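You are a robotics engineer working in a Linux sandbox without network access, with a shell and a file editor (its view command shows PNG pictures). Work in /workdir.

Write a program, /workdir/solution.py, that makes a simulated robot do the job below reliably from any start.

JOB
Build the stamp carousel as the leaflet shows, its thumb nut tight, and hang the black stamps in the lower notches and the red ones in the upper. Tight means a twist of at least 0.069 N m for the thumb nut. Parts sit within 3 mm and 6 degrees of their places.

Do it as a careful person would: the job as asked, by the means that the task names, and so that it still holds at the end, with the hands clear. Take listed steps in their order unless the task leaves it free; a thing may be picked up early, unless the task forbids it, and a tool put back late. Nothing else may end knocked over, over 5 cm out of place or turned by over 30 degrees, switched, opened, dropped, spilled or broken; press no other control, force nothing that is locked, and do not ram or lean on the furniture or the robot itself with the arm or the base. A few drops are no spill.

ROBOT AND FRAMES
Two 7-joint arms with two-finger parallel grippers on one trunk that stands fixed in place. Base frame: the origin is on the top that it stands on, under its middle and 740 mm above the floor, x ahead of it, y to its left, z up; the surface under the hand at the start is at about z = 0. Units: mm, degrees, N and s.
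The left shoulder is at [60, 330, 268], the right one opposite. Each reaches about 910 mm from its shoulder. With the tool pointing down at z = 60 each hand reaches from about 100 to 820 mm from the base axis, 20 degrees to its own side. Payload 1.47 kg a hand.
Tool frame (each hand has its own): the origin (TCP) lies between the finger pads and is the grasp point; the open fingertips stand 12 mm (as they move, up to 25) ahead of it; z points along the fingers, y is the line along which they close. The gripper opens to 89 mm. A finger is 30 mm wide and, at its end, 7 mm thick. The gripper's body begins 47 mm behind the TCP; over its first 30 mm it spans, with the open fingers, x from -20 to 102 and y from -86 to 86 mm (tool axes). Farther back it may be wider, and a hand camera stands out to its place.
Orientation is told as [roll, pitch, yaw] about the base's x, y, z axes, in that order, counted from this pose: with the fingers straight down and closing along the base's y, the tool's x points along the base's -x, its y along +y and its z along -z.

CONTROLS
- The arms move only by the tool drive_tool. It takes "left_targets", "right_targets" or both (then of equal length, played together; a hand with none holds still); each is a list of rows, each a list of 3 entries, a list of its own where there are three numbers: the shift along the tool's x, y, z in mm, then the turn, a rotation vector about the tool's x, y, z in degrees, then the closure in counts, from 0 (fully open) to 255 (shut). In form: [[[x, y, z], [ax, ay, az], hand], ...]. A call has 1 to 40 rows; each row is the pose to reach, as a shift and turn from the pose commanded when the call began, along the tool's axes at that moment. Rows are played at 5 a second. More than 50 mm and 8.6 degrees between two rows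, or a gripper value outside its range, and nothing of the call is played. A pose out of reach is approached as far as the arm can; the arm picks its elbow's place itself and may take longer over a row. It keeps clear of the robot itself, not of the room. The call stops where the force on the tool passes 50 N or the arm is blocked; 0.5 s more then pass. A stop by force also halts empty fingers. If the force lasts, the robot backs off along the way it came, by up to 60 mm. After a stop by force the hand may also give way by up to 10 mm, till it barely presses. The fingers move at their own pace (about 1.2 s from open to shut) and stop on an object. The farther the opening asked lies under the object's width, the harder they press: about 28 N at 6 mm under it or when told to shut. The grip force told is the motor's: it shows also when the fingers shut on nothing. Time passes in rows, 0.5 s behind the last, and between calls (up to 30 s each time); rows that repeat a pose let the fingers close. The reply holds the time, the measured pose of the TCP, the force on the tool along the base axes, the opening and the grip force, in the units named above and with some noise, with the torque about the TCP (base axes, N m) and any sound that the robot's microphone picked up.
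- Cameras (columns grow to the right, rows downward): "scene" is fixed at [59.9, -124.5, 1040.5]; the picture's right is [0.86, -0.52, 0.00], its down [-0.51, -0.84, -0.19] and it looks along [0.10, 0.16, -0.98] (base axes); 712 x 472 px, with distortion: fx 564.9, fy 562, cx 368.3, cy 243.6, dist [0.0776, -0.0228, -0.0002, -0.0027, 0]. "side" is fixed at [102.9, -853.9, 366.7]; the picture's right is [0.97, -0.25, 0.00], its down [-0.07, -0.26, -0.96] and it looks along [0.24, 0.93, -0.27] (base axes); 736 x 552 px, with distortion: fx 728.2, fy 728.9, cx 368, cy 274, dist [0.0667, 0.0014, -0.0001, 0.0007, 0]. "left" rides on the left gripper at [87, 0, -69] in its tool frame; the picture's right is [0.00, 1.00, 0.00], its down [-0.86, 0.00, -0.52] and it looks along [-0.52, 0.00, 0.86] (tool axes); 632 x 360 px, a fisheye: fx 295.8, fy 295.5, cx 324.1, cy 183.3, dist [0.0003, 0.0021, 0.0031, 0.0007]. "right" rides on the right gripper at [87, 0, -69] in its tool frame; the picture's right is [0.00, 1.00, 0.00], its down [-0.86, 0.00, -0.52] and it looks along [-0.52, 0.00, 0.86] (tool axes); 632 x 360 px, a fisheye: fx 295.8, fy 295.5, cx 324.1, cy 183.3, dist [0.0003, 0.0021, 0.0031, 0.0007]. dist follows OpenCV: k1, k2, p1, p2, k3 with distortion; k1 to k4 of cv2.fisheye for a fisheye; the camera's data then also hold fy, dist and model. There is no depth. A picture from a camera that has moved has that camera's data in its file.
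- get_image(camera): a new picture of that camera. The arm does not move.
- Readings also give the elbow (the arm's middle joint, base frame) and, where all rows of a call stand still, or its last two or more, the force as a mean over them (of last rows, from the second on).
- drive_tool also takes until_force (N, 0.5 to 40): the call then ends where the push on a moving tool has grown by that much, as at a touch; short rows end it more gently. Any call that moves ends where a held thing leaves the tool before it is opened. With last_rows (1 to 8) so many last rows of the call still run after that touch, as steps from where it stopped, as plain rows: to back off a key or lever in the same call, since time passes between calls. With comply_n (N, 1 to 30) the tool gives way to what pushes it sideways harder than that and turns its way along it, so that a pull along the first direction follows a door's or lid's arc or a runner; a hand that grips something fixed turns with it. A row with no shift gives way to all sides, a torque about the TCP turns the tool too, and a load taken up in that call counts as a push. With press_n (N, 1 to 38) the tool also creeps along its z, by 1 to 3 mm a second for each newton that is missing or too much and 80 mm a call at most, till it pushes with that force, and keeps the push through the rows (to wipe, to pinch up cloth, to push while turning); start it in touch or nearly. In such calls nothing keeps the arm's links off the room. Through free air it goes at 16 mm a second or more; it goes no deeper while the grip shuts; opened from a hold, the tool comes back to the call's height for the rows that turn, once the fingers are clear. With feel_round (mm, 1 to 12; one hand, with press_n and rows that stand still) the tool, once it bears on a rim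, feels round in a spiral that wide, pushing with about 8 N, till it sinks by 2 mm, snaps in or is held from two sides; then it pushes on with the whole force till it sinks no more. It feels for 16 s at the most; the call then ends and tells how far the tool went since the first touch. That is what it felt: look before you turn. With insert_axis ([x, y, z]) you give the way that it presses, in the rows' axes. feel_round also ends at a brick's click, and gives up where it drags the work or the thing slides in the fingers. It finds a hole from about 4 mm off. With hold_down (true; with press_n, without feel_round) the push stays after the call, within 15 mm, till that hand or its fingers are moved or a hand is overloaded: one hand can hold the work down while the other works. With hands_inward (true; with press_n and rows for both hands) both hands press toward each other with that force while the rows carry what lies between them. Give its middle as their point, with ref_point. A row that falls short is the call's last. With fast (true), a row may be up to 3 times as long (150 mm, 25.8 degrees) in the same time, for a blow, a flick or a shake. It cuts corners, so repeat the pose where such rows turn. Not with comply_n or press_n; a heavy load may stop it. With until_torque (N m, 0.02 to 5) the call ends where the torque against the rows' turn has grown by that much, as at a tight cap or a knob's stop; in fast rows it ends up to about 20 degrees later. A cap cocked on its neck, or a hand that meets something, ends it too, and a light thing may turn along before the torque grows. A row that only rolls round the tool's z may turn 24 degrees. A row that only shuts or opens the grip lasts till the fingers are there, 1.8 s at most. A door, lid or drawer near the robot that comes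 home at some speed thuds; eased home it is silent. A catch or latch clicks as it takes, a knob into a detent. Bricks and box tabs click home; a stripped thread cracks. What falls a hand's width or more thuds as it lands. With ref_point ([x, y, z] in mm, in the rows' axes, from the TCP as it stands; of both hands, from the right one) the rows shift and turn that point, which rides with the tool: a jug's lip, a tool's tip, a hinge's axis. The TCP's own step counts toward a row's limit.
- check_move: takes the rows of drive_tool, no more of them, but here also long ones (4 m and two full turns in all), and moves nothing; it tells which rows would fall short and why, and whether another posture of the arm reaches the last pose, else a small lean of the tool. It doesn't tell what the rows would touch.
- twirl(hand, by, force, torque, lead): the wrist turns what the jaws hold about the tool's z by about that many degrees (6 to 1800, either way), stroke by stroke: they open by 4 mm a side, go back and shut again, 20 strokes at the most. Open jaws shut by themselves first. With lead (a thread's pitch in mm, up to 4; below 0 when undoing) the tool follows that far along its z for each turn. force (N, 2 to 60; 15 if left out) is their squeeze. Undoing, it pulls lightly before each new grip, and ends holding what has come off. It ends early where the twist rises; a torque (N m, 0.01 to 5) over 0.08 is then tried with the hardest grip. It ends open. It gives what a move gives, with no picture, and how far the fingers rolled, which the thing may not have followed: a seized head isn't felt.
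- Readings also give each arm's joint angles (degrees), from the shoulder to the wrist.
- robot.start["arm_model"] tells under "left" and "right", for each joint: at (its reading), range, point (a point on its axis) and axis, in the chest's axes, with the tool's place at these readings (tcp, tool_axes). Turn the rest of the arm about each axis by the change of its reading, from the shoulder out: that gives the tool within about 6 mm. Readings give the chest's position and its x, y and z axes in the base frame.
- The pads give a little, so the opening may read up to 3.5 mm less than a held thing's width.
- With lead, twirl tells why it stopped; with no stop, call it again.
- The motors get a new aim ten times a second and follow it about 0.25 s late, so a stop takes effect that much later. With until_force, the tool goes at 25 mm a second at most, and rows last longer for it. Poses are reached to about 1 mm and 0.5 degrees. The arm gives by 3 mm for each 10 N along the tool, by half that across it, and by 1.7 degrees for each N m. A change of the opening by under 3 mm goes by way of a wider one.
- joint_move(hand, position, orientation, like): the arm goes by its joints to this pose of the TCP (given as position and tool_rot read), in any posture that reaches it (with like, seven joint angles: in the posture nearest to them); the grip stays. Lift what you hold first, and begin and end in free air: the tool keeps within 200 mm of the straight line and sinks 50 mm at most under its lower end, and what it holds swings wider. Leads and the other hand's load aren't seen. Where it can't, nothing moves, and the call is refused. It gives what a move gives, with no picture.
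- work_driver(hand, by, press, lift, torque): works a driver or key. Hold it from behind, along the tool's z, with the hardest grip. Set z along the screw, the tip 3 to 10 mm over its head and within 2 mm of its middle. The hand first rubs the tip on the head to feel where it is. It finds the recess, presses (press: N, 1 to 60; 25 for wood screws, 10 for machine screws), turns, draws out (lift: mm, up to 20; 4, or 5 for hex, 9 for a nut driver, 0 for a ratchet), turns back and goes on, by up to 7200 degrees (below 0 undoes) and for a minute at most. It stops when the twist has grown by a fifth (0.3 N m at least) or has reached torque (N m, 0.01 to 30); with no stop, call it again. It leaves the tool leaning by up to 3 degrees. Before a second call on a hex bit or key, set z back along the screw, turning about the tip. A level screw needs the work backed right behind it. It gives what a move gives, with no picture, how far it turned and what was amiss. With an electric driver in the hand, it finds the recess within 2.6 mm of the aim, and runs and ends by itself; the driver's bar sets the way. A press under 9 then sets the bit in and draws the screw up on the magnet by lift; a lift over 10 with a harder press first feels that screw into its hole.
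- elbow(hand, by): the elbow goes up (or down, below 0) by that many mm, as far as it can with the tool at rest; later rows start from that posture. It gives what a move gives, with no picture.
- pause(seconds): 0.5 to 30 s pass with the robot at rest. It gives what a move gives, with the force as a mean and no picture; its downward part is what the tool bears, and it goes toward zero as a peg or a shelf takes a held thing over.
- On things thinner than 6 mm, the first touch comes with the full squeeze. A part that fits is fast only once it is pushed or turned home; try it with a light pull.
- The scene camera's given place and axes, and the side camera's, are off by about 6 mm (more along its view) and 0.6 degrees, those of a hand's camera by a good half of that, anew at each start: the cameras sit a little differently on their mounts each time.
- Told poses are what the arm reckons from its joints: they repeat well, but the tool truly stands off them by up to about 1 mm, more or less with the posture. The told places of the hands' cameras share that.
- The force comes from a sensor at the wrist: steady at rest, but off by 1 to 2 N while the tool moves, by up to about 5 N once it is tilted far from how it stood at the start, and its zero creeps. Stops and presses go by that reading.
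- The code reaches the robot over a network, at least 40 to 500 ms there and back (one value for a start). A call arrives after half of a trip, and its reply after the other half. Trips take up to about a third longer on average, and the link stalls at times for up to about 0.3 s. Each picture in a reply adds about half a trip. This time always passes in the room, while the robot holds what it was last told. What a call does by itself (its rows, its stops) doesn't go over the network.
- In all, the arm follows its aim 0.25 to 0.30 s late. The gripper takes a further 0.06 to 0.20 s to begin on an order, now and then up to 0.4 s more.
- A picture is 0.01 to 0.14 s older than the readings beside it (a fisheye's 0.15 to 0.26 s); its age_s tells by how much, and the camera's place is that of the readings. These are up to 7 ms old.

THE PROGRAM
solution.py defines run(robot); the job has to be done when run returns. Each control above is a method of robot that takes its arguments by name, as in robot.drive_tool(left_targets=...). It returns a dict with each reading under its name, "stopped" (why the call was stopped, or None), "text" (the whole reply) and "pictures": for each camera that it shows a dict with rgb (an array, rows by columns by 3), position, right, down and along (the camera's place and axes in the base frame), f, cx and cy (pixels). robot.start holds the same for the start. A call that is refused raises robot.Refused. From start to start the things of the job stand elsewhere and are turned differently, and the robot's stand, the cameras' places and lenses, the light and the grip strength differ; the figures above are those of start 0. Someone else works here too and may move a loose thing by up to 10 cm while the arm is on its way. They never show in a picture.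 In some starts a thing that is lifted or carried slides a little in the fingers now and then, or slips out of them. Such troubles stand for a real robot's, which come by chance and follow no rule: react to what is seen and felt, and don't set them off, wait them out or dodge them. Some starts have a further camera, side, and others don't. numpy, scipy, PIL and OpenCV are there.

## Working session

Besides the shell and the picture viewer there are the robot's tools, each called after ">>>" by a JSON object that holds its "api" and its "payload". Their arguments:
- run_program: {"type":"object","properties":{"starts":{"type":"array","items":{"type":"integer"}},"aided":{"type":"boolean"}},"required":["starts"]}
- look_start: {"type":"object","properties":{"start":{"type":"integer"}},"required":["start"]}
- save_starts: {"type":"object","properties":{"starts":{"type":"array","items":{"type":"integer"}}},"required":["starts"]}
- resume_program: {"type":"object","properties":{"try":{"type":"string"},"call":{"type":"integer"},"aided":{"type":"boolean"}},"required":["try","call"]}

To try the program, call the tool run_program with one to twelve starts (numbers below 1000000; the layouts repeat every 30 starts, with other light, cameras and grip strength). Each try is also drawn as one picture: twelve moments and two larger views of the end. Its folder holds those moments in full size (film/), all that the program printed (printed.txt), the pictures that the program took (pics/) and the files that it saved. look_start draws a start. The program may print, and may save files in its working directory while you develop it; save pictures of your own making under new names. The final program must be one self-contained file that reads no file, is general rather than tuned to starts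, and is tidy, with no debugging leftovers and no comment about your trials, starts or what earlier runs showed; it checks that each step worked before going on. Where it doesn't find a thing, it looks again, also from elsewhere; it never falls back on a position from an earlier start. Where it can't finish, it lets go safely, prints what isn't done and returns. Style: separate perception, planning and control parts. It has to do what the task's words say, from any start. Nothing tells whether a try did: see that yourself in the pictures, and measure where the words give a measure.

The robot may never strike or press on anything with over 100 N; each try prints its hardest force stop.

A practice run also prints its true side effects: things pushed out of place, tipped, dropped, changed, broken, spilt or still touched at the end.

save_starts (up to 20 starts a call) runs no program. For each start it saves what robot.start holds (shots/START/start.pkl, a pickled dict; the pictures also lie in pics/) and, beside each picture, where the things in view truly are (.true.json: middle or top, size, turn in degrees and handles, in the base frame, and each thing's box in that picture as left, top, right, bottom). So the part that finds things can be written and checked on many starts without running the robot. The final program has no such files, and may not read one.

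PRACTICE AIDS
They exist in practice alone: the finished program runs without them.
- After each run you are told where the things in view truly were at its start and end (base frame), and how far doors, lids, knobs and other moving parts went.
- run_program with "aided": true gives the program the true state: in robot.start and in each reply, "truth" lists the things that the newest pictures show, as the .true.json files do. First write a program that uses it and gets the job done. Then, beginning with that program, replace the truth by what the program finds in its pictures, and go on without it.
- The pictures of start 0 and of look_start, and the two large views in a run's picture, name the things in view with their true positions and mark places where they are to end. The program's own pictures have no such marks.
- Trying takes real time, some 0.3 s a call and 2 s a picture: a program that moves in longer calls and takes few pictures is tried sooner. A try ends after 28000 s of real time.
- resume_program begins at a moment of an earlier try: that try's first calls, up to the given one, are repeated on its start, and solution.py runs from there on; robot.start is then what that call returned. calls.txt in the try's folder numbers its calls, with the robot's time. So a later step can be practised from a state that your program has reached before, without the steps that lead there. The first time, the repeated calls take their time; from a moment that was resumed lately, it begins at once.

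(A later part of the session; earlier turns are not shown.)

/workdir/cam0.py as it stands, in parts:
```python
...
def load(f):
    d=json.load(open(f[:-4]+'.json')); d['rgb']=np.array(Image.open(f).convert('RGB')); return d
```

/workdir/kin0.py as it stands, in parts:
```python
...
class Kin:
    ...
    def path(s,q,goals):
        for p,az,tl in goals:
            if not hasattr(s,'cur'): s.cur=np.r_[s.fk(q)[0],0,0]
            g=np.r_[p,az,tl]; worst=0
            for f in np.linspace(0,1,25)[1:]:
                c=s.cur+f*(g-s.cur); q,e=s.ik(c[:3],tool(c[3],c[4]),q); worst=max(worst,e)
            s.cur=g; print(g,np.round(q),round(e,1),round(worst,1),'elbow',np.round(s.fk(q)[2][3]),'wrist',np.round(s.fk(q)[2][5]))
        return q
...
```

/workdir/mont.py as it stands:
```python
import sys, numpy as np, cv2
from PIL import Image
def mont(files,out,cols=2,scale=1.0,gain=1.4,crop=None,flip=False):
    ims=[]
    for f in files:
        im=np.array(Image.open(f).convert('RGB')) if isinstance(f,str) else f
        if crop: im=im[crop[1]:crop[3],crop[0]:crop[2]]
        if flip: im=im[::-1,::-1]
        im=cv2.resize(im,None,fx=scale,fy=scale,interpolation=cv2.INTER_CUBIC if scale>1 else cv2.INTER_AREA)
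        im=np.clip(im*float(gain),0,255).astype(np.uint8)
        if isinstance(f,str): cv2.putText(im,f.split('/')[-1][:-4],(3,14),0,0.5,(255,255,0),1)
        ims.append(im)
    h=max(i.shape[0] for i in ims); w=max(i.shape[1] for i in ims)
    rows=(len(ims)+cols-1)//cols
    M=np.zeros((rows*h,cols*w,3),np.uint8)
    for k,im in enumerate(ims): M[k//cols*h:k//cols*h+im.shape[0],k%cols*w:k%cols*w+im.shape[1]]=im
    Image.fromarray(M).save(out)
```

```bash
cd /workdir && grep -n -B12 -A8 "MOVED (grasp)" runs/022_start12/log.txt | cut -c1-170; echo; grep -n -B8 -A6 "MOVED (grasp)" runs/022_start11/log.txt | cut -c1-150; echo;  grep -n -B6 -A1 "MOVED (grasp)" runs/022_start29/log.txt | cut -c1-150;  grep -n -B6 -A1 "MOVED (grasp)" runs/022_start22/log.txt | cut -c1-150; echo; for s in 1 6 11; do grep "screw" runs/022_start$s/log.txt | grep -v " 44\.\| 23\.\| 31\.[0-9] \[.*None" | cut -c1-190 | tail -3;  done; grep screw runs/022_start6/log.txt | cut -c1-150 | sed -n '1,4p;34,60p'
```

```text
103-l 184.8 300,-14,205 270,5 e 0.0,0.1,0.0 a 0.1,0.1,0.1 F -0.3,-0.2,-0.6 T 0.04,-0.06,0.01 g 44.8 0.1 q 43,-11,11,133,6,54,140 
104-l 186.2 300,-9,265 270,5 e -0.5,1.1,-0.3 a -0.1,-0.0,0.1 F -0.4,-0.1,-0.7 T 0.01,-0.07,0.02 g 44.8 0.1 q 42,-15,10,128,6,64,139 
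105-l 187.4 300,-9,340 270,5 e -0.3,0.8,-0.3 a -0.1,-0.1,0.1 F -0.2,0.1,-0.8 T -0.01,-0.03,0.01 g 44.8 0.1 q 41,-16,10,116,6,76,140 
106-l 188.2 300,-9,340 270,5 e -0.3,0.7,-0.1 a -0.0,-0.0,0.0 F -0.4,-0.2,-0.6 T 0.03,-0.07,0.01 g 44.8 0.0 q 41,-16,10,116,6,76,140 
107-l 194.1 370,867,350 120,0 e -0.1,0.1,-0.4 a 0.1,0.1,0.1 F -0.1,0.2,-0.6 T -0.01,-0.01,0.01 g 44.8 0.0 q -60,36,-0,46,0,98,-120 
108-l 196.8 -200,780,380 240,0 e 0.3,1.1,0.0 a 0.0,-0.1,-0.0 F 0.0,-0.1,-0.6 T 0.02,0.00,0.01 g 44.8 0.1 q -116,10,-4,80,1,90,-60 
109-r 199.9 400,-330,350 -120,0 e -0.1,-0.4,-0.1 a 0.0,0.0,-0.2 F 0.1,-0.3,0.2 T 0.04,0.01,0.01 g 88.8 0.0 q 0,-27,-0,122,-0,84,-60 
110-r 202.3 300,-15,330 -120,0 e -0.2,-0.4,-0.3 a -0.1,-0.0,-0.2 F -0.2,0.4,0.1 T -0.04,-0.04,0.01 g 88.8 0.0 q 13,-20,33,117,11,80,-17 
111-r 205.8 205,220,320 -215,0 e -0.0,-0.8,0.2 a 0.0,0.0,0.1 F 0.0,0.0,0.3 T 0.01,-0.01,0.01 g 88.8 0.0 q 72,18,4,78,-1,83,111 
112-r 208.2 197,226,153 -215,0 e -0.3,-0.3,0.4 a 0.0,0.0,0.1 F 0.0,-0.1,0.1 T 0.02,0.00,0.00 g 52.0 0.1 q 75,23,2,99,-1,58,112 
113-r 209.3 205,220,124 -215,0 e 0.5,-0.1,0.4 a 0.0,0.0,0.2 F 0.2,0.2,-0.1 T -0.02,0.03,0.01 g 52.0 0.1 q 74,25,2,101,-1,54,110 
114-r 212.7 205,220,54 -215,0 e 0.5,0.3,0.5 a 0.0,0.0,0.2 F -0.1,0.3,0.0 T -0.04,-0.01,0.01 g 52.0 0.0 q 74,31,2,104,-1,44,111 
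115:   MOVED (grasp) nut {'name': 'thumb nut', 'centre': [271.0, 178.0, 22.0], 'size': [32.0, 32.0, 35.0], 'yaw': -110.0, 'tilt': 72, 'foot_top_z': [-5.0, 49.0]}
116-r 214.8 205,220,153 -215,0 e -0.3,-0.2,-0.6 a 0.0,0.0,0.1 F -0.2,0.0,-0.1 T 0.00,-0.01,0.00 g 52.0 0.1 q 74,23,2,100,-1,58,111 
117-r 216.4 197,226,153 -215,0 e -0.2,-0.0,0.3 a 0.0,0.0,0.1 F -0.1,0.1,-0.1 T 0.00,0.00,0.00 g 52.0 0.0 q 74,23,2,99,-1,58,112 
118-   MOVED (look) nut {'name': 'thumb nut', 'centre': [271.0, 178.0, 22.0], 'size': [32.0, 32.0, 35.0], 'yaw': -110.0, 'tilt': 72, 'foot_top_z': [-5.0, 49.0]} 78.230428
119-r 217.6 263,184,153 -215,0 e -0.3,-0.0,-0.1 a 0.1,0.1,0.2 F -0.1,-0.1,0.2 T 0.01,0.00,0.00 g 52.0 0.1 q 68,20,0,104,-0,56,103 
120-r 218.6 271,178,124 -215,0 e 0.7,0.6,-0.2 a 0.0,0.0,0.2 F -0.4,0.0,0.1 T 0.00,-0.04,0.01 g 52.0 0.2 q 67,22,0,106,-0,52,102 
121-r 222.0 271,178,54 -215,0 e -0.4,-0.1,-0.2 a 0.0,0.0,0.2 F -0.3,0.2,-0.2 T -0.04,-0.05,0.01 g 52.0 0.0 q 67,28,0,109,-0,42,102 
122-r 224.2 271,178,54 -215,0 e -0.4,-0.1,0.0 a 0.0,0.0,0.2 F -0.4,0.2,-0.1 T -0.01,-0.06,0.01 g 28.4 15.9 q 67,28,0,109,-0,42,102 
123-   INHAND closed nut [ 0.3 -0.3 32. ] 72 106 28.4

168-r 292.1 359,-50,125 -211,15 e -0.0,0.2,-0.3 a 0.4,0.2,-0.3 F 0.0,0.1,1.0 T -0.04,-0.05,-0.02 g 23.6 16.2 q 28,1,8,133,18,52,56 
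169-r 294.0 359,-50,125 -211,15 e -0.1,0.2,-0.4 a -0.1,-0.0,-0.3 F -0.1,-0.1,0.6 T -0.02,-0.02,-0.02 g 39.6 0.0 q 28,1,8,133,17,52,57 
170-r 295.3 368,-56,163 -211,15 e -0.3,-0.4,0.1 a -0.1,-0.0,-0.3 F -0.3,-0.1,0.3 T -0.01,-0.03,-0.03 g 39.6 0.1 q 27,-2,8,130,16,59,57 
171-r 297.1 394,-71,320 -211,15 e -0.3,-0.9,0.4 a -0.1,-0.0,-0.4 F -0.1,-0.2,0.5 T 0.00,-0.02,-0.02 g 39.6 0.2 q 24,-6,6,108,14,85,59 
172-r 298.6 225,-140,320 -180,10 e -0.8,0.1,-0.3 a 0.0,0.1,-0.1 F -0.3,-0.3,0.7 T 0.05,-0.04,-0.01 g 39.6 0.1 q 40,-39,1,134,8,92,41 
173-r 300.3 215,-140,184 -180,10 e -0.4,0.0,-0.2 a 0.1,-0.0,-0.0 F 0.0,0.0,0.6 T 0.00,-0.02,-0.01 g 44.8 0.0 q 40,-38,4,156,10,69,39 
174-r 301.3 227,-140,154 -180,15 e -0.2,0.4,0.1 a -0.3,-0.0,0.1 F 0.1,0.0,0.8 T -0.01,-0.01,0.00 g 44.8 0.0 q 39,-29,2,155,11,66,35 
175-r 304.8 227,-140,84 -180,15 e -0.2,0.4,0.5 a -0.2,-0.2,0.2 F 0.2,-0.1,0.9 T 0.00,0.01,-0.02 g 44.8 0.1 q 40,-19,2,161,14,50,32 
176:   MOVED (grasp) black {'name': 'black rubber stamp', 'centre': [255.0, -114.0, 41.0], 'size': [36.0, 36.0, 66.0], 'yaw': -85.0, 'tilt': 0, 'foot_
177-r 306.3 227,-140,184 -180,15 e -0.3,0.0,0.3 a -0.1,-0.4,0.0 F 0.2,0.1,0.8 T -0.02,0.01,-0.01 g 44.8 0.0 q 40,-32,0,152,10,71,36 
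178-r 307.1 215,-140,184 -180,10 e -0.8,0.7,0.2 a 0.2,0.0,0.1 F -0.1,-0.1,0.8 T 0.02,-0.03,-0.02 g 44.8 0.0 q 41,-38,3,156,10,69,39 
179-   MOVED (look) black {'name': 'black rubber stamp', 'centre': [255.0, -114.0, 41.0], 'size': [36.0, 36.0, 66.0], 'yaw': -85.0, 'tilt': 0, 'foot_t
180-r 308.2 245,-114,184 -180,10 e 0.7,0.1,0.5 a 0.2,0.2,-0.0 F -0.1,-0.1,0.8 T 0.01,-0.04,-0.02 g 44.8 0.1 q 40,-28,3,150,10,66,39 
181-r 309.3 257,-114,154 -180,15 e -0.3,0.6,-0.6 a -0.2,0.2,0.1 F -0.3,0.1,0.5 T -0.02,-0.06,-0.01 g 44.8 0.0 q 40,-20,1,148,11,64,35 
182-r 310.9 257,-114,84 -180,15 e -0.2,0.1,54.8 a 0.1,0.0,0.1 F -0.8,-1.1,1.1 T 0.07,-0.07,0.00 g 44.8 0.1 q 40,-19,1,150,12,60,34 STOP

179-r 325.6 209,-52,167 23,15 e 0.2,0.4,-0.3 a -0.3,-0.1,0.4 F 0.3,0.0,-0.1 T 0.01,0.05,0.00 g 40.0 0.1 q 91,-37,-24,160,-34,49,-112 
180-r 327.5 181,-63,320 23,15 e 0.3,0.4,-0.5 a -0.2,-0.1,0.4 F 0.0,-0.1,0.0 T 0.04,0.03,0.00 g 40.0 0.0 q 94,-47,-13,142,-23,78,-115 
181-r 330.6 279,-206,320 -150,10 e -0.1,0.1,0.5 a 0.1,0.0,-0.3 F 0.2,-0.5,0.8 T 0.08,0.01,-0.03 g 40.0 0.1 q 29,-36,1,132,0,94,-1 
182-r 332.1 270,-211,184 -150,10 e -0.2,0.5,0.3 a -0.1,0.1,0.2 F 0.1,-0.4,1.2 T 0.06,-0.01,-0.03 g 44.8 0.0 q 28,-36,1,154,1,71,-1 
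183-r 333.4 279,-205,154 -150,15 e 0.3,0.4,-0.2 a -0.2,0.3,0.2 F 0.1,-0.4,1.1 T 0.09,-0.03,-0.01 g 44.8 0.0 q 28,-25,2,152,1,68,-1 
184-r 336.9 279,-205,84 -150,15 e -0.8,0.1,-0.3 a -0.1,0.2,0.2 F 0.0,-0.4,1.3 T 0.09,-0.06,-0.03 g 44.8 0.1 q 28,-16,2,158,1,53,-1 
185:   MOVED (grasp) black {'name': 'black rubber stamp', 'centre': [345.0, -201.0, 41.0], 'size': [36.0, 36.0, 66.0], 'yaw': -97.0, 'tilt': 0, 'foot_
186-r 338.6 279,-205,184 -150,15 e -0.2,0.4,0.2 a 0.1,-0.1,0.2 F 0.0,-0.1,1.3 T 0.04,-0.04,0.00 g 44.8 0.0 q 28,-28,2,149,1,74,-1 
36-l 68.5 303,27,340 240,40 e 1.8,-0.5,0.3 a 0.0,0.2,0.1 F -0.2,-0.7,-0.5 T 0.04,0.00,-0.03 g 45.2 0.1 q 34,-22,-4,128,40,78,80 
37-l 70.1 274,-24,290 240,0 e 1.3,-0.5,0.0 a -0.2,0.1,0.1 F -0.2,-0.2,-0.3 T 0.03,-0.05,0.00 g 60.3 0.0 q 34,-13,22,120,5,73,114 
38-l 71.9 318,229,320 240,10 e -0.3,0.3,-0.4 a -0.0,-0.1,-0.2 F 0.3,-0.3,-0.1 T 0.05,0.05,-0.02 g 60.3 0.0 q 12,-38,1,135,10,86,71 
39-l 73.5 313,221,136 240,10 e -0.4,0.3,-0.1 a 0.0,0.1,-0.2 F 0.0,0.3,-0.9 T -0.06,0.01,0.00 g 45.2 0.0 q 13,-30,4,161,15,53,67 
40-l 75.0 318,234,113 240,35 e 0.3,0.5,-0.2 a -0.2,-0.3,0.0 F -0.4,0.3,-0.1 T -0.04,-0.05,0.04 g 45.2 0.1 q 13,-13,-14,154,30,62,39 
41-l 78.4 318,234,43 240,35 e -0.3,0.3,-0.3 a 0.0,-0.2,-0.1 F 0.0,0.0,-0.5 T -0.03,0.01,-0.01 g 45.2 0.0 q 14,0,-14,155,40,51,28 
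42:   MOVED (grasp) large {'name': 'large notched disc', 'centre': [334.0, 253.0, 17.0], 'size': [165.0, 166.0, 18.0], 'yaw': -90.0, 'tilt': 0, 'foot_
43-l 79.9 318,234,136 240,35 e -0.4,0.4,0.1 a 0.0,-0.3,0.1 F 0.0,-0.1,-0.1 T 0.01,0.00,-0.03 g 45.2 0.0 q 12,-17,-13,153,28,66,42 

   screw 227.5 -186.70000000000005 [297.5 -14.4 245.1] [-0.2, 0.2, 1.3] [-0.14, 0.04, -0.02] 31.6 [ 41. -16.  11. 130.   3.  65.  57.] stopped in row 11 (right hand): the torque grew by the 
   screw 309.3 -214.0 [296.8 -15.3 242.5] [0.3, 0.2, 0.3] [-0.05, 0.05, 0.08] 30.5 [ 38. -16.  14. 130.   4.  65.  83.] None
   screw 310.1 -219.0 [296.8 -15.3 242.5] [0.4, 0.2, 0.1] [0.0, 0.06, 0.24] 30.5 [ 37. -16.  15. 130.   4.  65.  88.] None
   screw 311.6 -219.0 [296.8 -15.3 242.5] [0.4, -0.1, 0.0] [-0.01, 0.08, 0.14] 30.5 [ 37. -16.  15. 130.   4.  65.  88.] None
   screw 248.8 -72.5 [300.4 -15.5 241.5] [-0.2, 0.0, 0.6] [-0.03, -0.01, 0.01] 31.2 [ 53. -15.   0. 130.  -0.  64. -55.] stopped in row 5 (right hand): the torque grew by the amount asked; t
   screw 202.5 -10.0 [296.8 -15.5 251.4] [0.2, -0.2, -0.6] [0.04, 0.03, -0.02] 31.6 [  62.  -16.   -8.  129.   -2.   66. -115.] None
   screw 205.5 -250.0 [297.1 -15.5 250.6] [-0.2, -0.5, -0.3] [0.01, -0.04, -0.01] 31.6 [ 34. -16.  18. 129.   5.  67. 118.] None
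   screw 207.0 -250.0 [297.2 -15.5 250.5] [0.0, -0.5, 0.3] [0.07, 0.0, -0.01] 44.3 [ 34. -16.  18. 129.   5.  67. 118.] None
   screw 209.6 -10.0 [297.1 -15.3 250.5] [0.1, -0.1, -0.3] [0.01, 0.02, -0.01] 44.3 [  61.  -15.   -7.  129.   -2.   66. -115.] None
   screw 279.5 -250.0 [296.8 -15.1 244.1] [0.6, 0.0, 0.0] [0.07, 0.08, -0.03] 30.8 [ 34. -16.  18. 130.   5.  65. 118.] None
   screw 280.9 -250.0 [296.8 -15.1 244.1] [0.2, -0.1, -0.1] [0.03, 0.03, -0.02] 44.3 [ 34. -16.  18. 130.   5.  65. 118.] None
   screw 283.5 -10.0 [297.3 -14.8 243.7] [0.2, -0.1, -0.2] [0.02, 0.04, -0.02] 44.3 [  61.  -15.   -7.  130.   -2.   65. -115.] None
   screw 285.1 -10.0 [296.9 -15.3 243.6] [0.0, -0.4, 0.0] [0.03, 0.01, -0.01] 30.8 [  61.  -15.   -7.  130.   -2.   65. -115.] None
   screw 288.2 -250.0 [296.7 -15.2 242.9] [-0.1, 0.4, 0.2] [0.0, 0.0, -0.03] 30.8 [ 35. -16.  17. 130.   5.  65. 119.] None
   screw 289.6 -250.0 [296.7 -15.2 242.9] [0.1, 0.2, 0.0] [-0.03, 0.03, -0.01] 44.3 [ 35. -16.  17. 130.   5.  65. 119.] None
   screw 292.2 -10.0 [297.2 -15.3 243. ] [0.0, 0.0, 0.1] [0.01, 0.0, -0.02] 44.3 [  62.  -15.   -8.  130.   -2.   65. -115.] None
   screw 293.9 -10.0 [296.7 -15.3 243.1] [-0.5, -1.5, 0.1] [0.1, -0.02, 0.0] 30.5 [  62.  -15.   -8.  130.   -2.   65. -115.] None
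   screw 296.5 -189.0 [296.8 -15.3 242.5] [0.1, 0.0, 0.2] [0.01, 0.05, -0.03] 30.5 [ 41. -15.  11. 130.   3.  65.  59.] stopped in row 11 (right hand)
   screw 298.0 -189.0 [296.8 -15.3 242.5] [0.2, 0.0, 0.3] [0.02, 0.05, -0.01] 30.5 [ 41. -15.  11. 130.   3.  65.  59.] None
   screw 298.8 -194.0 [296.8 -15.3 242.5] [0.2, -0.2, 0.4] [0.04, 0.03, 0.06] 30.5 [ 40. -15.  12. 130.   4.  65.  64.] None
   screw 300.2 -194.0 [296.8 -15.3 242.5] [0.1, -0.1, 0.5] [0.02, 0.02, 0.01] 30.5 [ 40. -15.  12. 130.   4.  65.  64.] None
   screw 301.1 -199.0 [296.8 -15.3 242.5] [0.3, -0.3, 0.0] [0.01, -0.01, 0.07] 30.5 [ 40. -15.  12. 130.   4.  65.  68.] None
   screw 302.5 -199.0 [296.8 -15.3 242.5] [0.0, -0.3, 0.2] [0.03, 0.0, 0.02] 30.5 [ 40. -15.  12. 130.   4.  65.  69.] None
   screw 303.3 -204.0 [296.8 -15.3 242.5] [-0.1, 0.1, -0.2] [0.01, 0.02, 0.13] 30.5 [ 39. -15.  13. 130.   4.  65.  73.] None
   screw 304.8 -204.0 [296.8 -15.3 242.5] [0.2, -0.1, -0.2] [0.02, 0.05, 0.03] 30.5 [ 39. -15.  13. 130.   4.  65.  73.] None
   screw 305.6 -209.0 [296.8 -15.3 242.5] [0.6, -0.5, -0.1] [0.05, 0.06, 0.16] 30.5 [ 38. -16.  13. 130.   4.  65.  78.] None
   screw 307.0 -209.0 [296.8 -15.3 242.5] [0.3, 0.0, -0.2] [0.0, 0.05, 0.05] 30.5 [ 38. -16.  13. 130.   4.  65.  78.] None
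   screw 307.9 -214.0 [296.8 -15.3 242.5] [0.4, -0.1, -0.2] [-0.03, -0.01, 0.22] 30.5 [ 38. -16.  14. 130.   4.  65.  83.] None
   screw 309.3 -214.0 [296.8 -15.3 242.5] [0.3, 0.2, 0.3] [-0.05, 0.05, 0.08] 30.5 [ 38. -16.  14. 130.   4.  65.  83.] None
   screw 310.1 -219.0 [296.8 -15.3 242.5] [0.4, 0.2, 0.1] [0.0, 0.06, 0.24] 30.5 [ 37. -16.  15. 130.   4.  65.  88.] None
   screw 311.6 -219.0 [296.8 -15.3 242.5] [0.4, -0.1, 0.0] [-0.01, 0.08, 0.14] 30.5 [ 37. -16.  15. 130.   4.  65.  88.] None
```

```bash
cd /workdir
tail -22 runs/022_start13/log.txt | cut -c1-190 | head -16; python3 - <<'E'
import pickle,glob,os
from mont import *
def pics(run):
    TR=pickle.load(open(run+'/truth.pkl','rb')); F=sorted(f for f in glob.glob(run+'/pics/*.png') if not os.path.basename(f).startswith('000'))
    assert len(F)==len(TR),(len(F),len(TR))
    return [(f,TR[i]) for i,f in enumerate(F)]
a=pics('runs/022_start13')[-6:-2]; b=[x for x in pics('runs/022_start5') if x[1]['tag']=='lost']; c=[x for x in pics('runs/022_start12') if 'nut' in x[1]['tag']][:3]
mont([x[0] for x in a+b[:2]+c],'tmp/m.png',3,0.9,1.4,flip=True)
E
```

```text
r 559.3 278,80,320 -89,15 e 0.8,0.9,-0.5 a -0.1,0.2,0.1 F -0.7,-0.1,-0.1 T 0.02,-0.11,0.01 g 39.7 0.2 q 40,10,29,89,-10,96,-22 
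r 561.6 217,-328,320 -150,10 e -0.8,0.1,-0.4 a 0.0,0.1,-0.2 F -0.4,0.1,0.3 T 0.00,-0.06,0.01 g 39.7 0.1 q 7,-57,-0,143,-4,103,-23 
r 563.1 208,-333,184 -150,10 e -0.2,-0.4,-0.4 a -0.0,0.2,-0.1 F 0.0,0.3,0.2 T -0.03,-0.02,0.00 g 44.8 0.1 q 7,-64,-1,167,-5,86,-23 
r 564.6 216,-327,154 -150,15 e -0.7,0.3,-0.1 a 0.0,0.1,-0.1 F -0.3,0.1,0.1 T -0.01,-0.06,0.01 g 44.8 0.2 q 8,-53,1,168,-5,79,-20 
r 568.2 216,-327,84 -150,15 e -0.7,0.0,0.4 a -0.0,0.1,-0.1 F 0.1,0.1,0.1 T 0.00,-0.01,-0.01 g 44.8 0.1 q 8,-44,1,176,-5,62,-18 
r 570.6 216,-327,84 -150,15 e -0.8,0.1,0.3 a 0.0,0.1,-0.1 F -0.3,0.1,-0.1 T -0.01,-0.05,0.00 g 24.0 16.7 q 8,-44,1,176,-5,62,-18 
   INHAND closed red [10.   0.6 41.3] 1 62 24.0
r 572.2 216,-327,124 -150,15 e -0.8,0.1,0.0 a 0.0,0.1,-0.2 F -0.3,0.2,-0.2 T -0.02,-0.06,0.02 g 24.0 17.1 q 8,-50,1,172,-5,72,-19 
   INHAND lifted red [ 9.9  0.6 41. ] 1 62 24.0
r 579.0 212,-22,213 1,15 e -0.0,0.6,-0.4 a 0.0,0.0,0.1 F -0.6,0.5,0.2 T -0.08,-0.09,-0.03 g 24.0 17.1 q 60,-29,11,148,-11,55,-106 
   INHAND hover red [ 9.1  0.6 40.8] 1 62 24.0
r 582.2 244,-22,212 1,15 e -1.5,-0.1,-0.9 a -0.0,0.1,0.2 F -1.3,0.6,0.2 T -0.09,0.01,-0.03 g 24.0 16.2 q 58,-26,8,147,-12,53,-109 STOP
   >> []
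   INHAND in red [ 9.6  0.7 41.2] 2 61 24.0
r 584.0 242,-22,206 1,15 e 0.5,0.0,1.1 a 0.0,0.0,-0.3 F -0.8,0.6,1.2 T -0.08,-0.08,-0.02 g 24.0 17.3 q 57,-26,9,147,-12,52,-108 
r 585.7 242,-22,206 1,15 e 0.5,-0.1,1.0 a 0.0,0.0,-0.3 F -0.6,0.4,0.5 T -0.04,-0.08,-0.02 g 39.7 0.0 q 57,-26,9,147,-12,52,-108 
```

View /workdir/tmp/m.png

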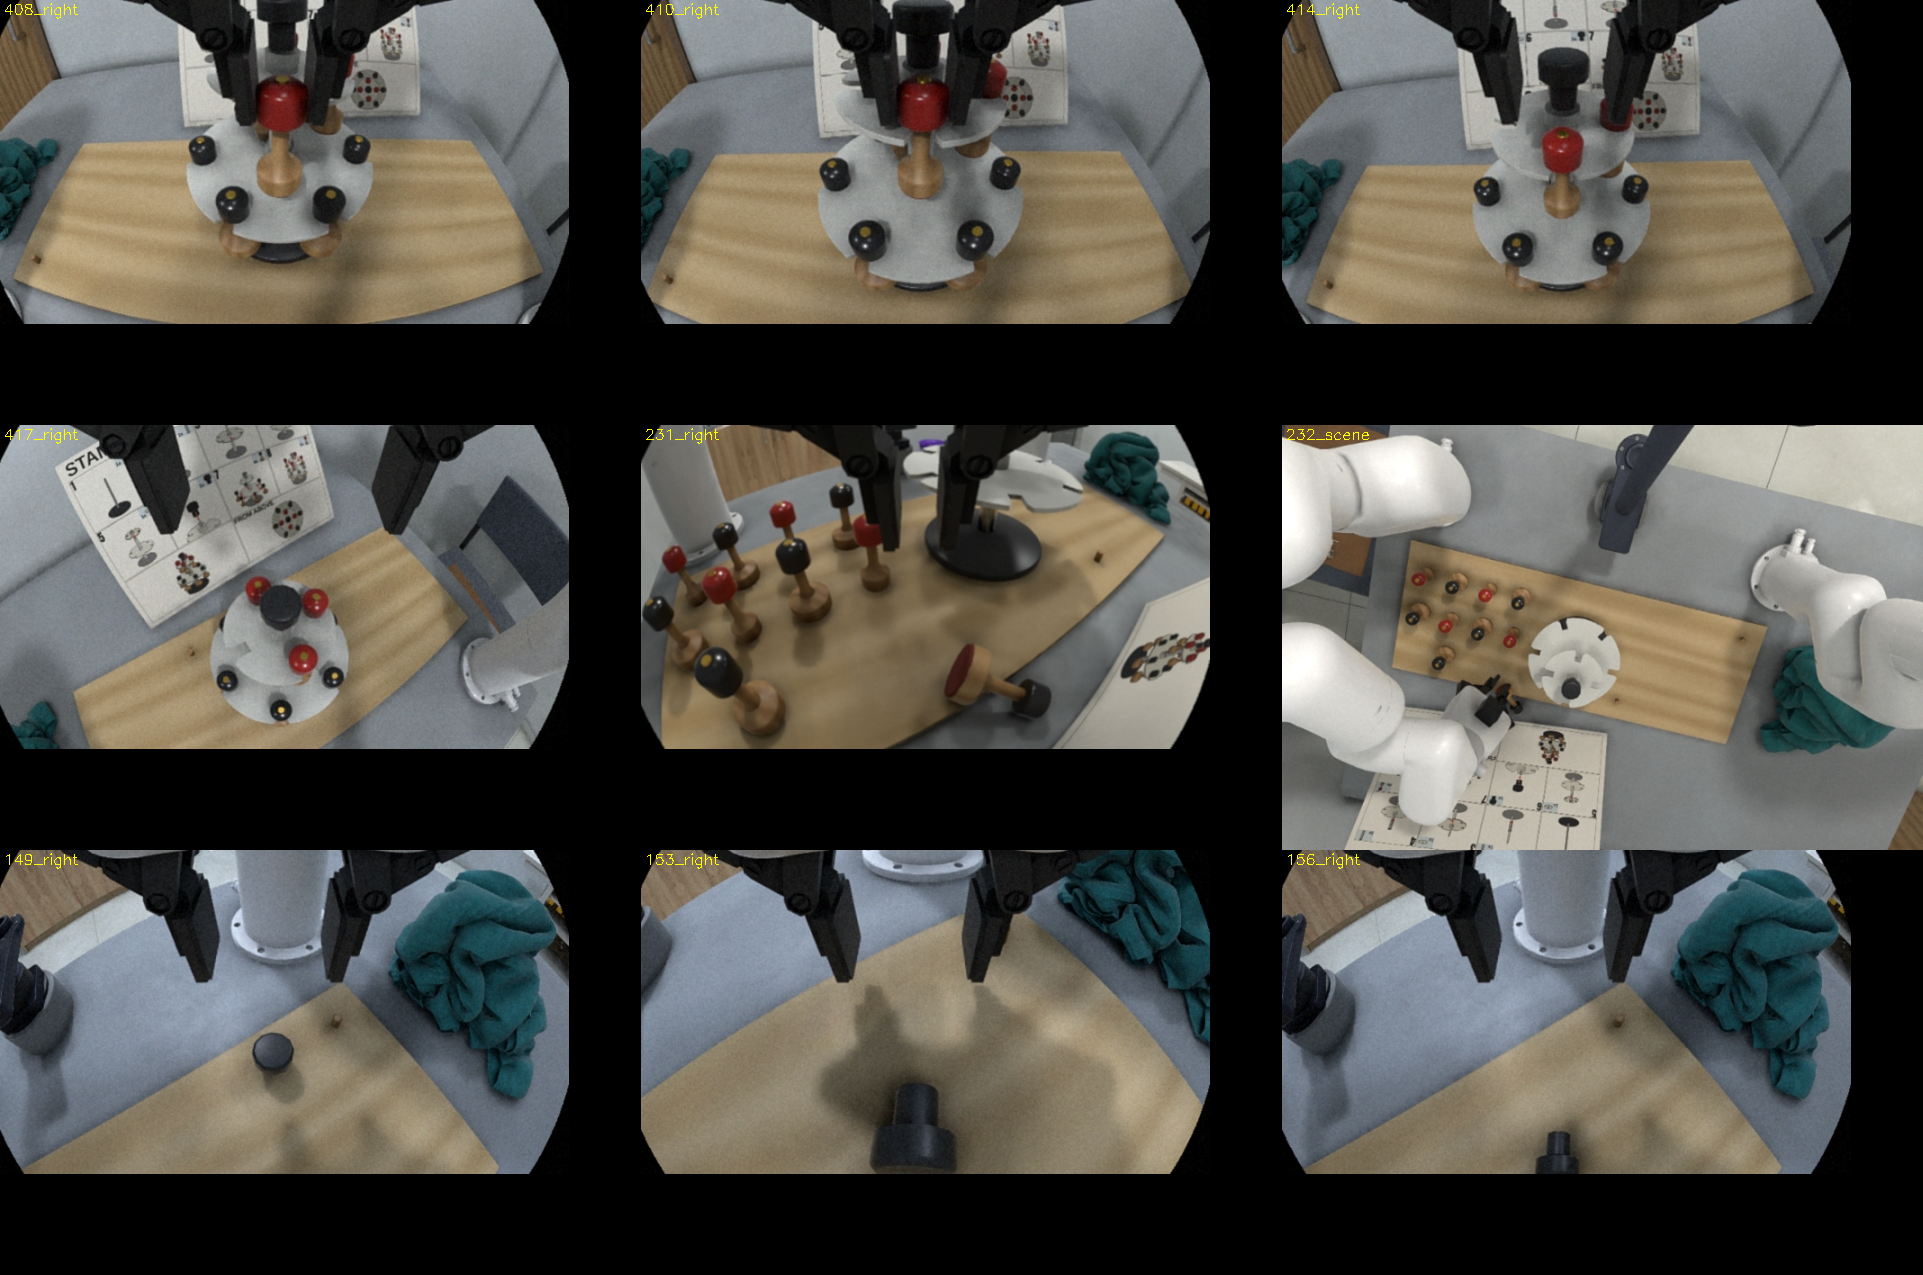

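```bash
cd /workdir && tail -34 runs/022_start13/log.txt | cut -c1-160 | head -13; grep -B4 -A3 '!!!' runs/022_start29/log.txt | cut -c1-150;  grep -B4 -A1 '!!!' runs/022_start5/log.txt | cut -c1-150; for s in 1 5 6 7 8 9 10 11 12 13 22 29; do grep -A0 "bottom at" runs/022_start$s/log.txt | awk '{printf "%s/%s ",$3,$5}'; grep -m1 -o "g 23\.[0-9] [12][0-9]\.[0-9]" runs/022_start$s/log.txt; done; python3 - <<'E'
import pickle
TR=pickle.load(open('runs/022_start13/truth.pkl','rb'))
for k in range(len(TR)-12,len(TR)-6): print(TR[k]['tag'],[(t['centre'],t['tilt']) for t in TR[k]['truth'] if 'red' in t['name'] and t['centre'][2]>50])
E
```

```text
r 544.9 290,-265,84 -150,15 e -0.4,0.5,-0.3 a -0.1,0.0,-0.1 F -0.1,0.3,0.3 T -0.03,-0.03,0.02 g 24.0 16.8 q 17,-19,2,161,-3,53,-9 
   INHAND closed red [ 8.7  0.1 42.1] 0 62 24.0
r 546.5 290,-265,124 -150,15 e -0.4,-0.1,-0.1 a -0.1,0.0,-0.1 F 0.0,0.0,0.1 T 0.01,-0.02,-0.02 g 24.0 16.2 q 17,-25,2,158,-3,62,-10 
   INHAND lifted red [ 9.9  0.1 42. ] 0 62 24.0
r 551.1 280,48,213 -89,15 e 0.1,-0.1,-0.5 a 0.1,-0.1,-0.1 F -0.1,0.5,0.5 T -0.05,-0.03,-0.01 g 23.5 16.8 q 37,6,27,112,-10,77,-23 
   INHAND hover red [ 9.8  1.  43.6] 0 58 23.5
r 553.1 280,16,212 -89,15 e -1.4,23.3,0.7 a 0.3,-0.1,0.1 F -0.2,0.2,0.0 T -0.01,-0.04,0.00 g 23.5 16.2 q 37,4,27,114,-9,76,-24 STOP
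   >> []
   INHAND in red [ 9.3  0.9 44. ] 0 58 23.5
r 554.9 279,40,208 -89,15 e 0.5,0.5,-0.3 a -0.1,0.2,0.1 F -0.3,0.3,0.4 T 0.00,-0.09,0.01 g 23.5 16.2 q 37,5,27,114,-9,76,-24 
r 556.6 279,40,208 -89,15 e 0.5,0.5,-0.3 a -0.1,0.2,0.1 F -0.5,0.4,0.0 T -0.04,-0.10,0.01 g 39.7 0.1 q 37,5,27,114,-9,76,-24 
r 557.9 279,50,247 -89,15 e 1.0,0.9,0.1 a -0.0,0.2,0.0 F -0.6,0.4,0.2 T -0.04,-0.11,0.02 g 39.7 0.0 q 37,5,28,107,-9,82,-24 
r 559.3 278,80,320 -89,15 e 0.8,0.9,-0.5 a -0.1,0.2,0.1 F -0.7,-0.1,-0.1 T 0.02,-0.11,0.01 g 39.7 0.2 q 40,10,29,89,-10,96,-22 
r 544.7 201,-323,124 -150,15 e -0.5,0.6,-0.2 a -0.1,0.1,0.1 F 0.0,-0.4,0.7 T 0.07,-0.03,-0.02 g 23.6 16.6 q 10,-56,1,174,-4,76,-18 
   INHAND lifted red [ 9.6  0.8 41.9] 1 59 23.6
r 549.0 213,-19,213 -2,15 e -14.0,-147.5,105.3 a -0.1,-0.2,-72.2 F 0.5,0.4,0.5 T -0.03,0.08,-0.02 g 17.2 0.0 q 41,-46,14,138,-3,96,-56 STOP
   >> ['heard: thud', 'stopped in row 17 (right hand): the held thing left the tool; the commanded pose is now the measured one']
!!! stopped in row 17 (right hand): the held thing left the tool; the commanded pose is now the measured one
   LOST [('red rubbe', [318.0, -23.0, 165.0], 0), ('red rubbe', [199.0, -231.0, 41.0], 0), ('red rubbe', [279.0, -58.0, 165.0], 0), ('red rubbe', [284
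r 347.2 364,-141,84 -210,15 e 0.3,0.1,0.6 a -0.0,0.1,-0.1 F -0.2,-0.4,0.2 T 0.05,-0.03,0.01 g 23.6 14.5 q 25,-1,1,143,17,48,43 
   INHAND closed black [ 9.5  0.1 42.8] 0 120 23.6
r 349.7 364,-141,124 -210,15 e 0.3,0.1,0.1 a 0.0,-0.0,-0.1 F -0.3,-0.4,0.1 T 0.06,-0.04,0.00 g 17.1 0.0 q 24,-6,1,141,15,54,45 STOP
   >> ['stopped in row 3 (right hand): the held thing left the tool; the commanded pose is now the measured one']
!!! stopped in row 3 (right hand): the held thing left the tool; the commanded pose is now the measured one
   LOST [('black rub', [212.0, -140.0, 41.0], 0), ('black rub', [212.0, -260.0, 41.0], 0), ('black rub', [287.0, -200.0, 41.0], 0), ('black rub', [287
26.5/26 / 188.0/91 / 91.0/91 / 108.8/109 / 174.4/174 / 199.7/200 g 23.2 15.8
26.3/26 / 189.4/91 / 90.7/91 / 108.9/109 / 174.2/174 / 200.6/200 g 23.2 14.6
25.9/26 / 91.4/91 / 188.5/109 / 109.1/109 / 173.8/174 / 206.1/200 g 23.2 16.7
188.7/26 / 26.0/26 / 187.4/91 / 90.8/91 / 109.3/109 / 174.0/174 / 200.4/200 g 23.2 22.2
26.0/26 / 91.4/91 / 109.3/109 / 174.2/174 / 206.6/200 g 23.3 16.8
26.0/26 / 91.3/91 / 108.6/109 / 174.2/174 / 200.0/200 g 23.2 27.2
189.1/26 / 26.3/26 / 91.7/91 / 190.2/109 / 108.8/109 / 173.9/174 / 205.6/200 g 23.3 18.4
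25.8/26 / 91.3/91 / 108.8/109 / 174.0/174 / 200.7/200 g 23.2 15.9
188.3/26 / 25.8/26 / 187.5/91 / 90.7/91 / 188.5/109 / 109.0/109 / 174.0/174 / 202.9/200 g 23.2 26.9
26.6/26 / 90.7/91 / 108.6/109 / 174.0/174 / 205.7/200 g 23.2 16.9
25.7/26 / 90.6/91 / 214.0/109 / 212.3/109 / 212.3/109 / 188.0/174 / 170.0/174 / 201.5/200 g 23.2 26.9
26.0/26 / 90.2/91 / 108.8/109 / 174.0/174 / 203.4/200 g 23.6 16.2
in [([316.0, -20.0, 164.0], 5), ([281.0, -58.0, 163.0], 5), ([280.0, 37.0, 168.0], 0)]
hung [([318.0, -20.0, 163.0], 5), ([281.0, -57.0, 163.0], 5), ([306.0, -4.0, 130.0], 13)]
pre red [([318.0, -20.0, 163.0], 5), ([281.0, -57.0, 163.0], 5), ([306.0, -4.0, 130.0], 13)]
at red [([318.0, -20.0, 163.0], 5), ([281.0, -57.0, 163.0], 5), ([306.0, -4.0, 130.0], 13)]
closed [([318.0, -20.0, 163.0], 5), ([281.0, -57.0, 163.0], 5), ([306.0, -4.0, 130.0], 13)]
lifted [([318.0, -20.0, 163.0], 5), ([214.0, -328.0, 82.0], 1), ([281.0, -57.0, 163.0], 5), ([306.0, -4.0, 130.0], 13)]
```

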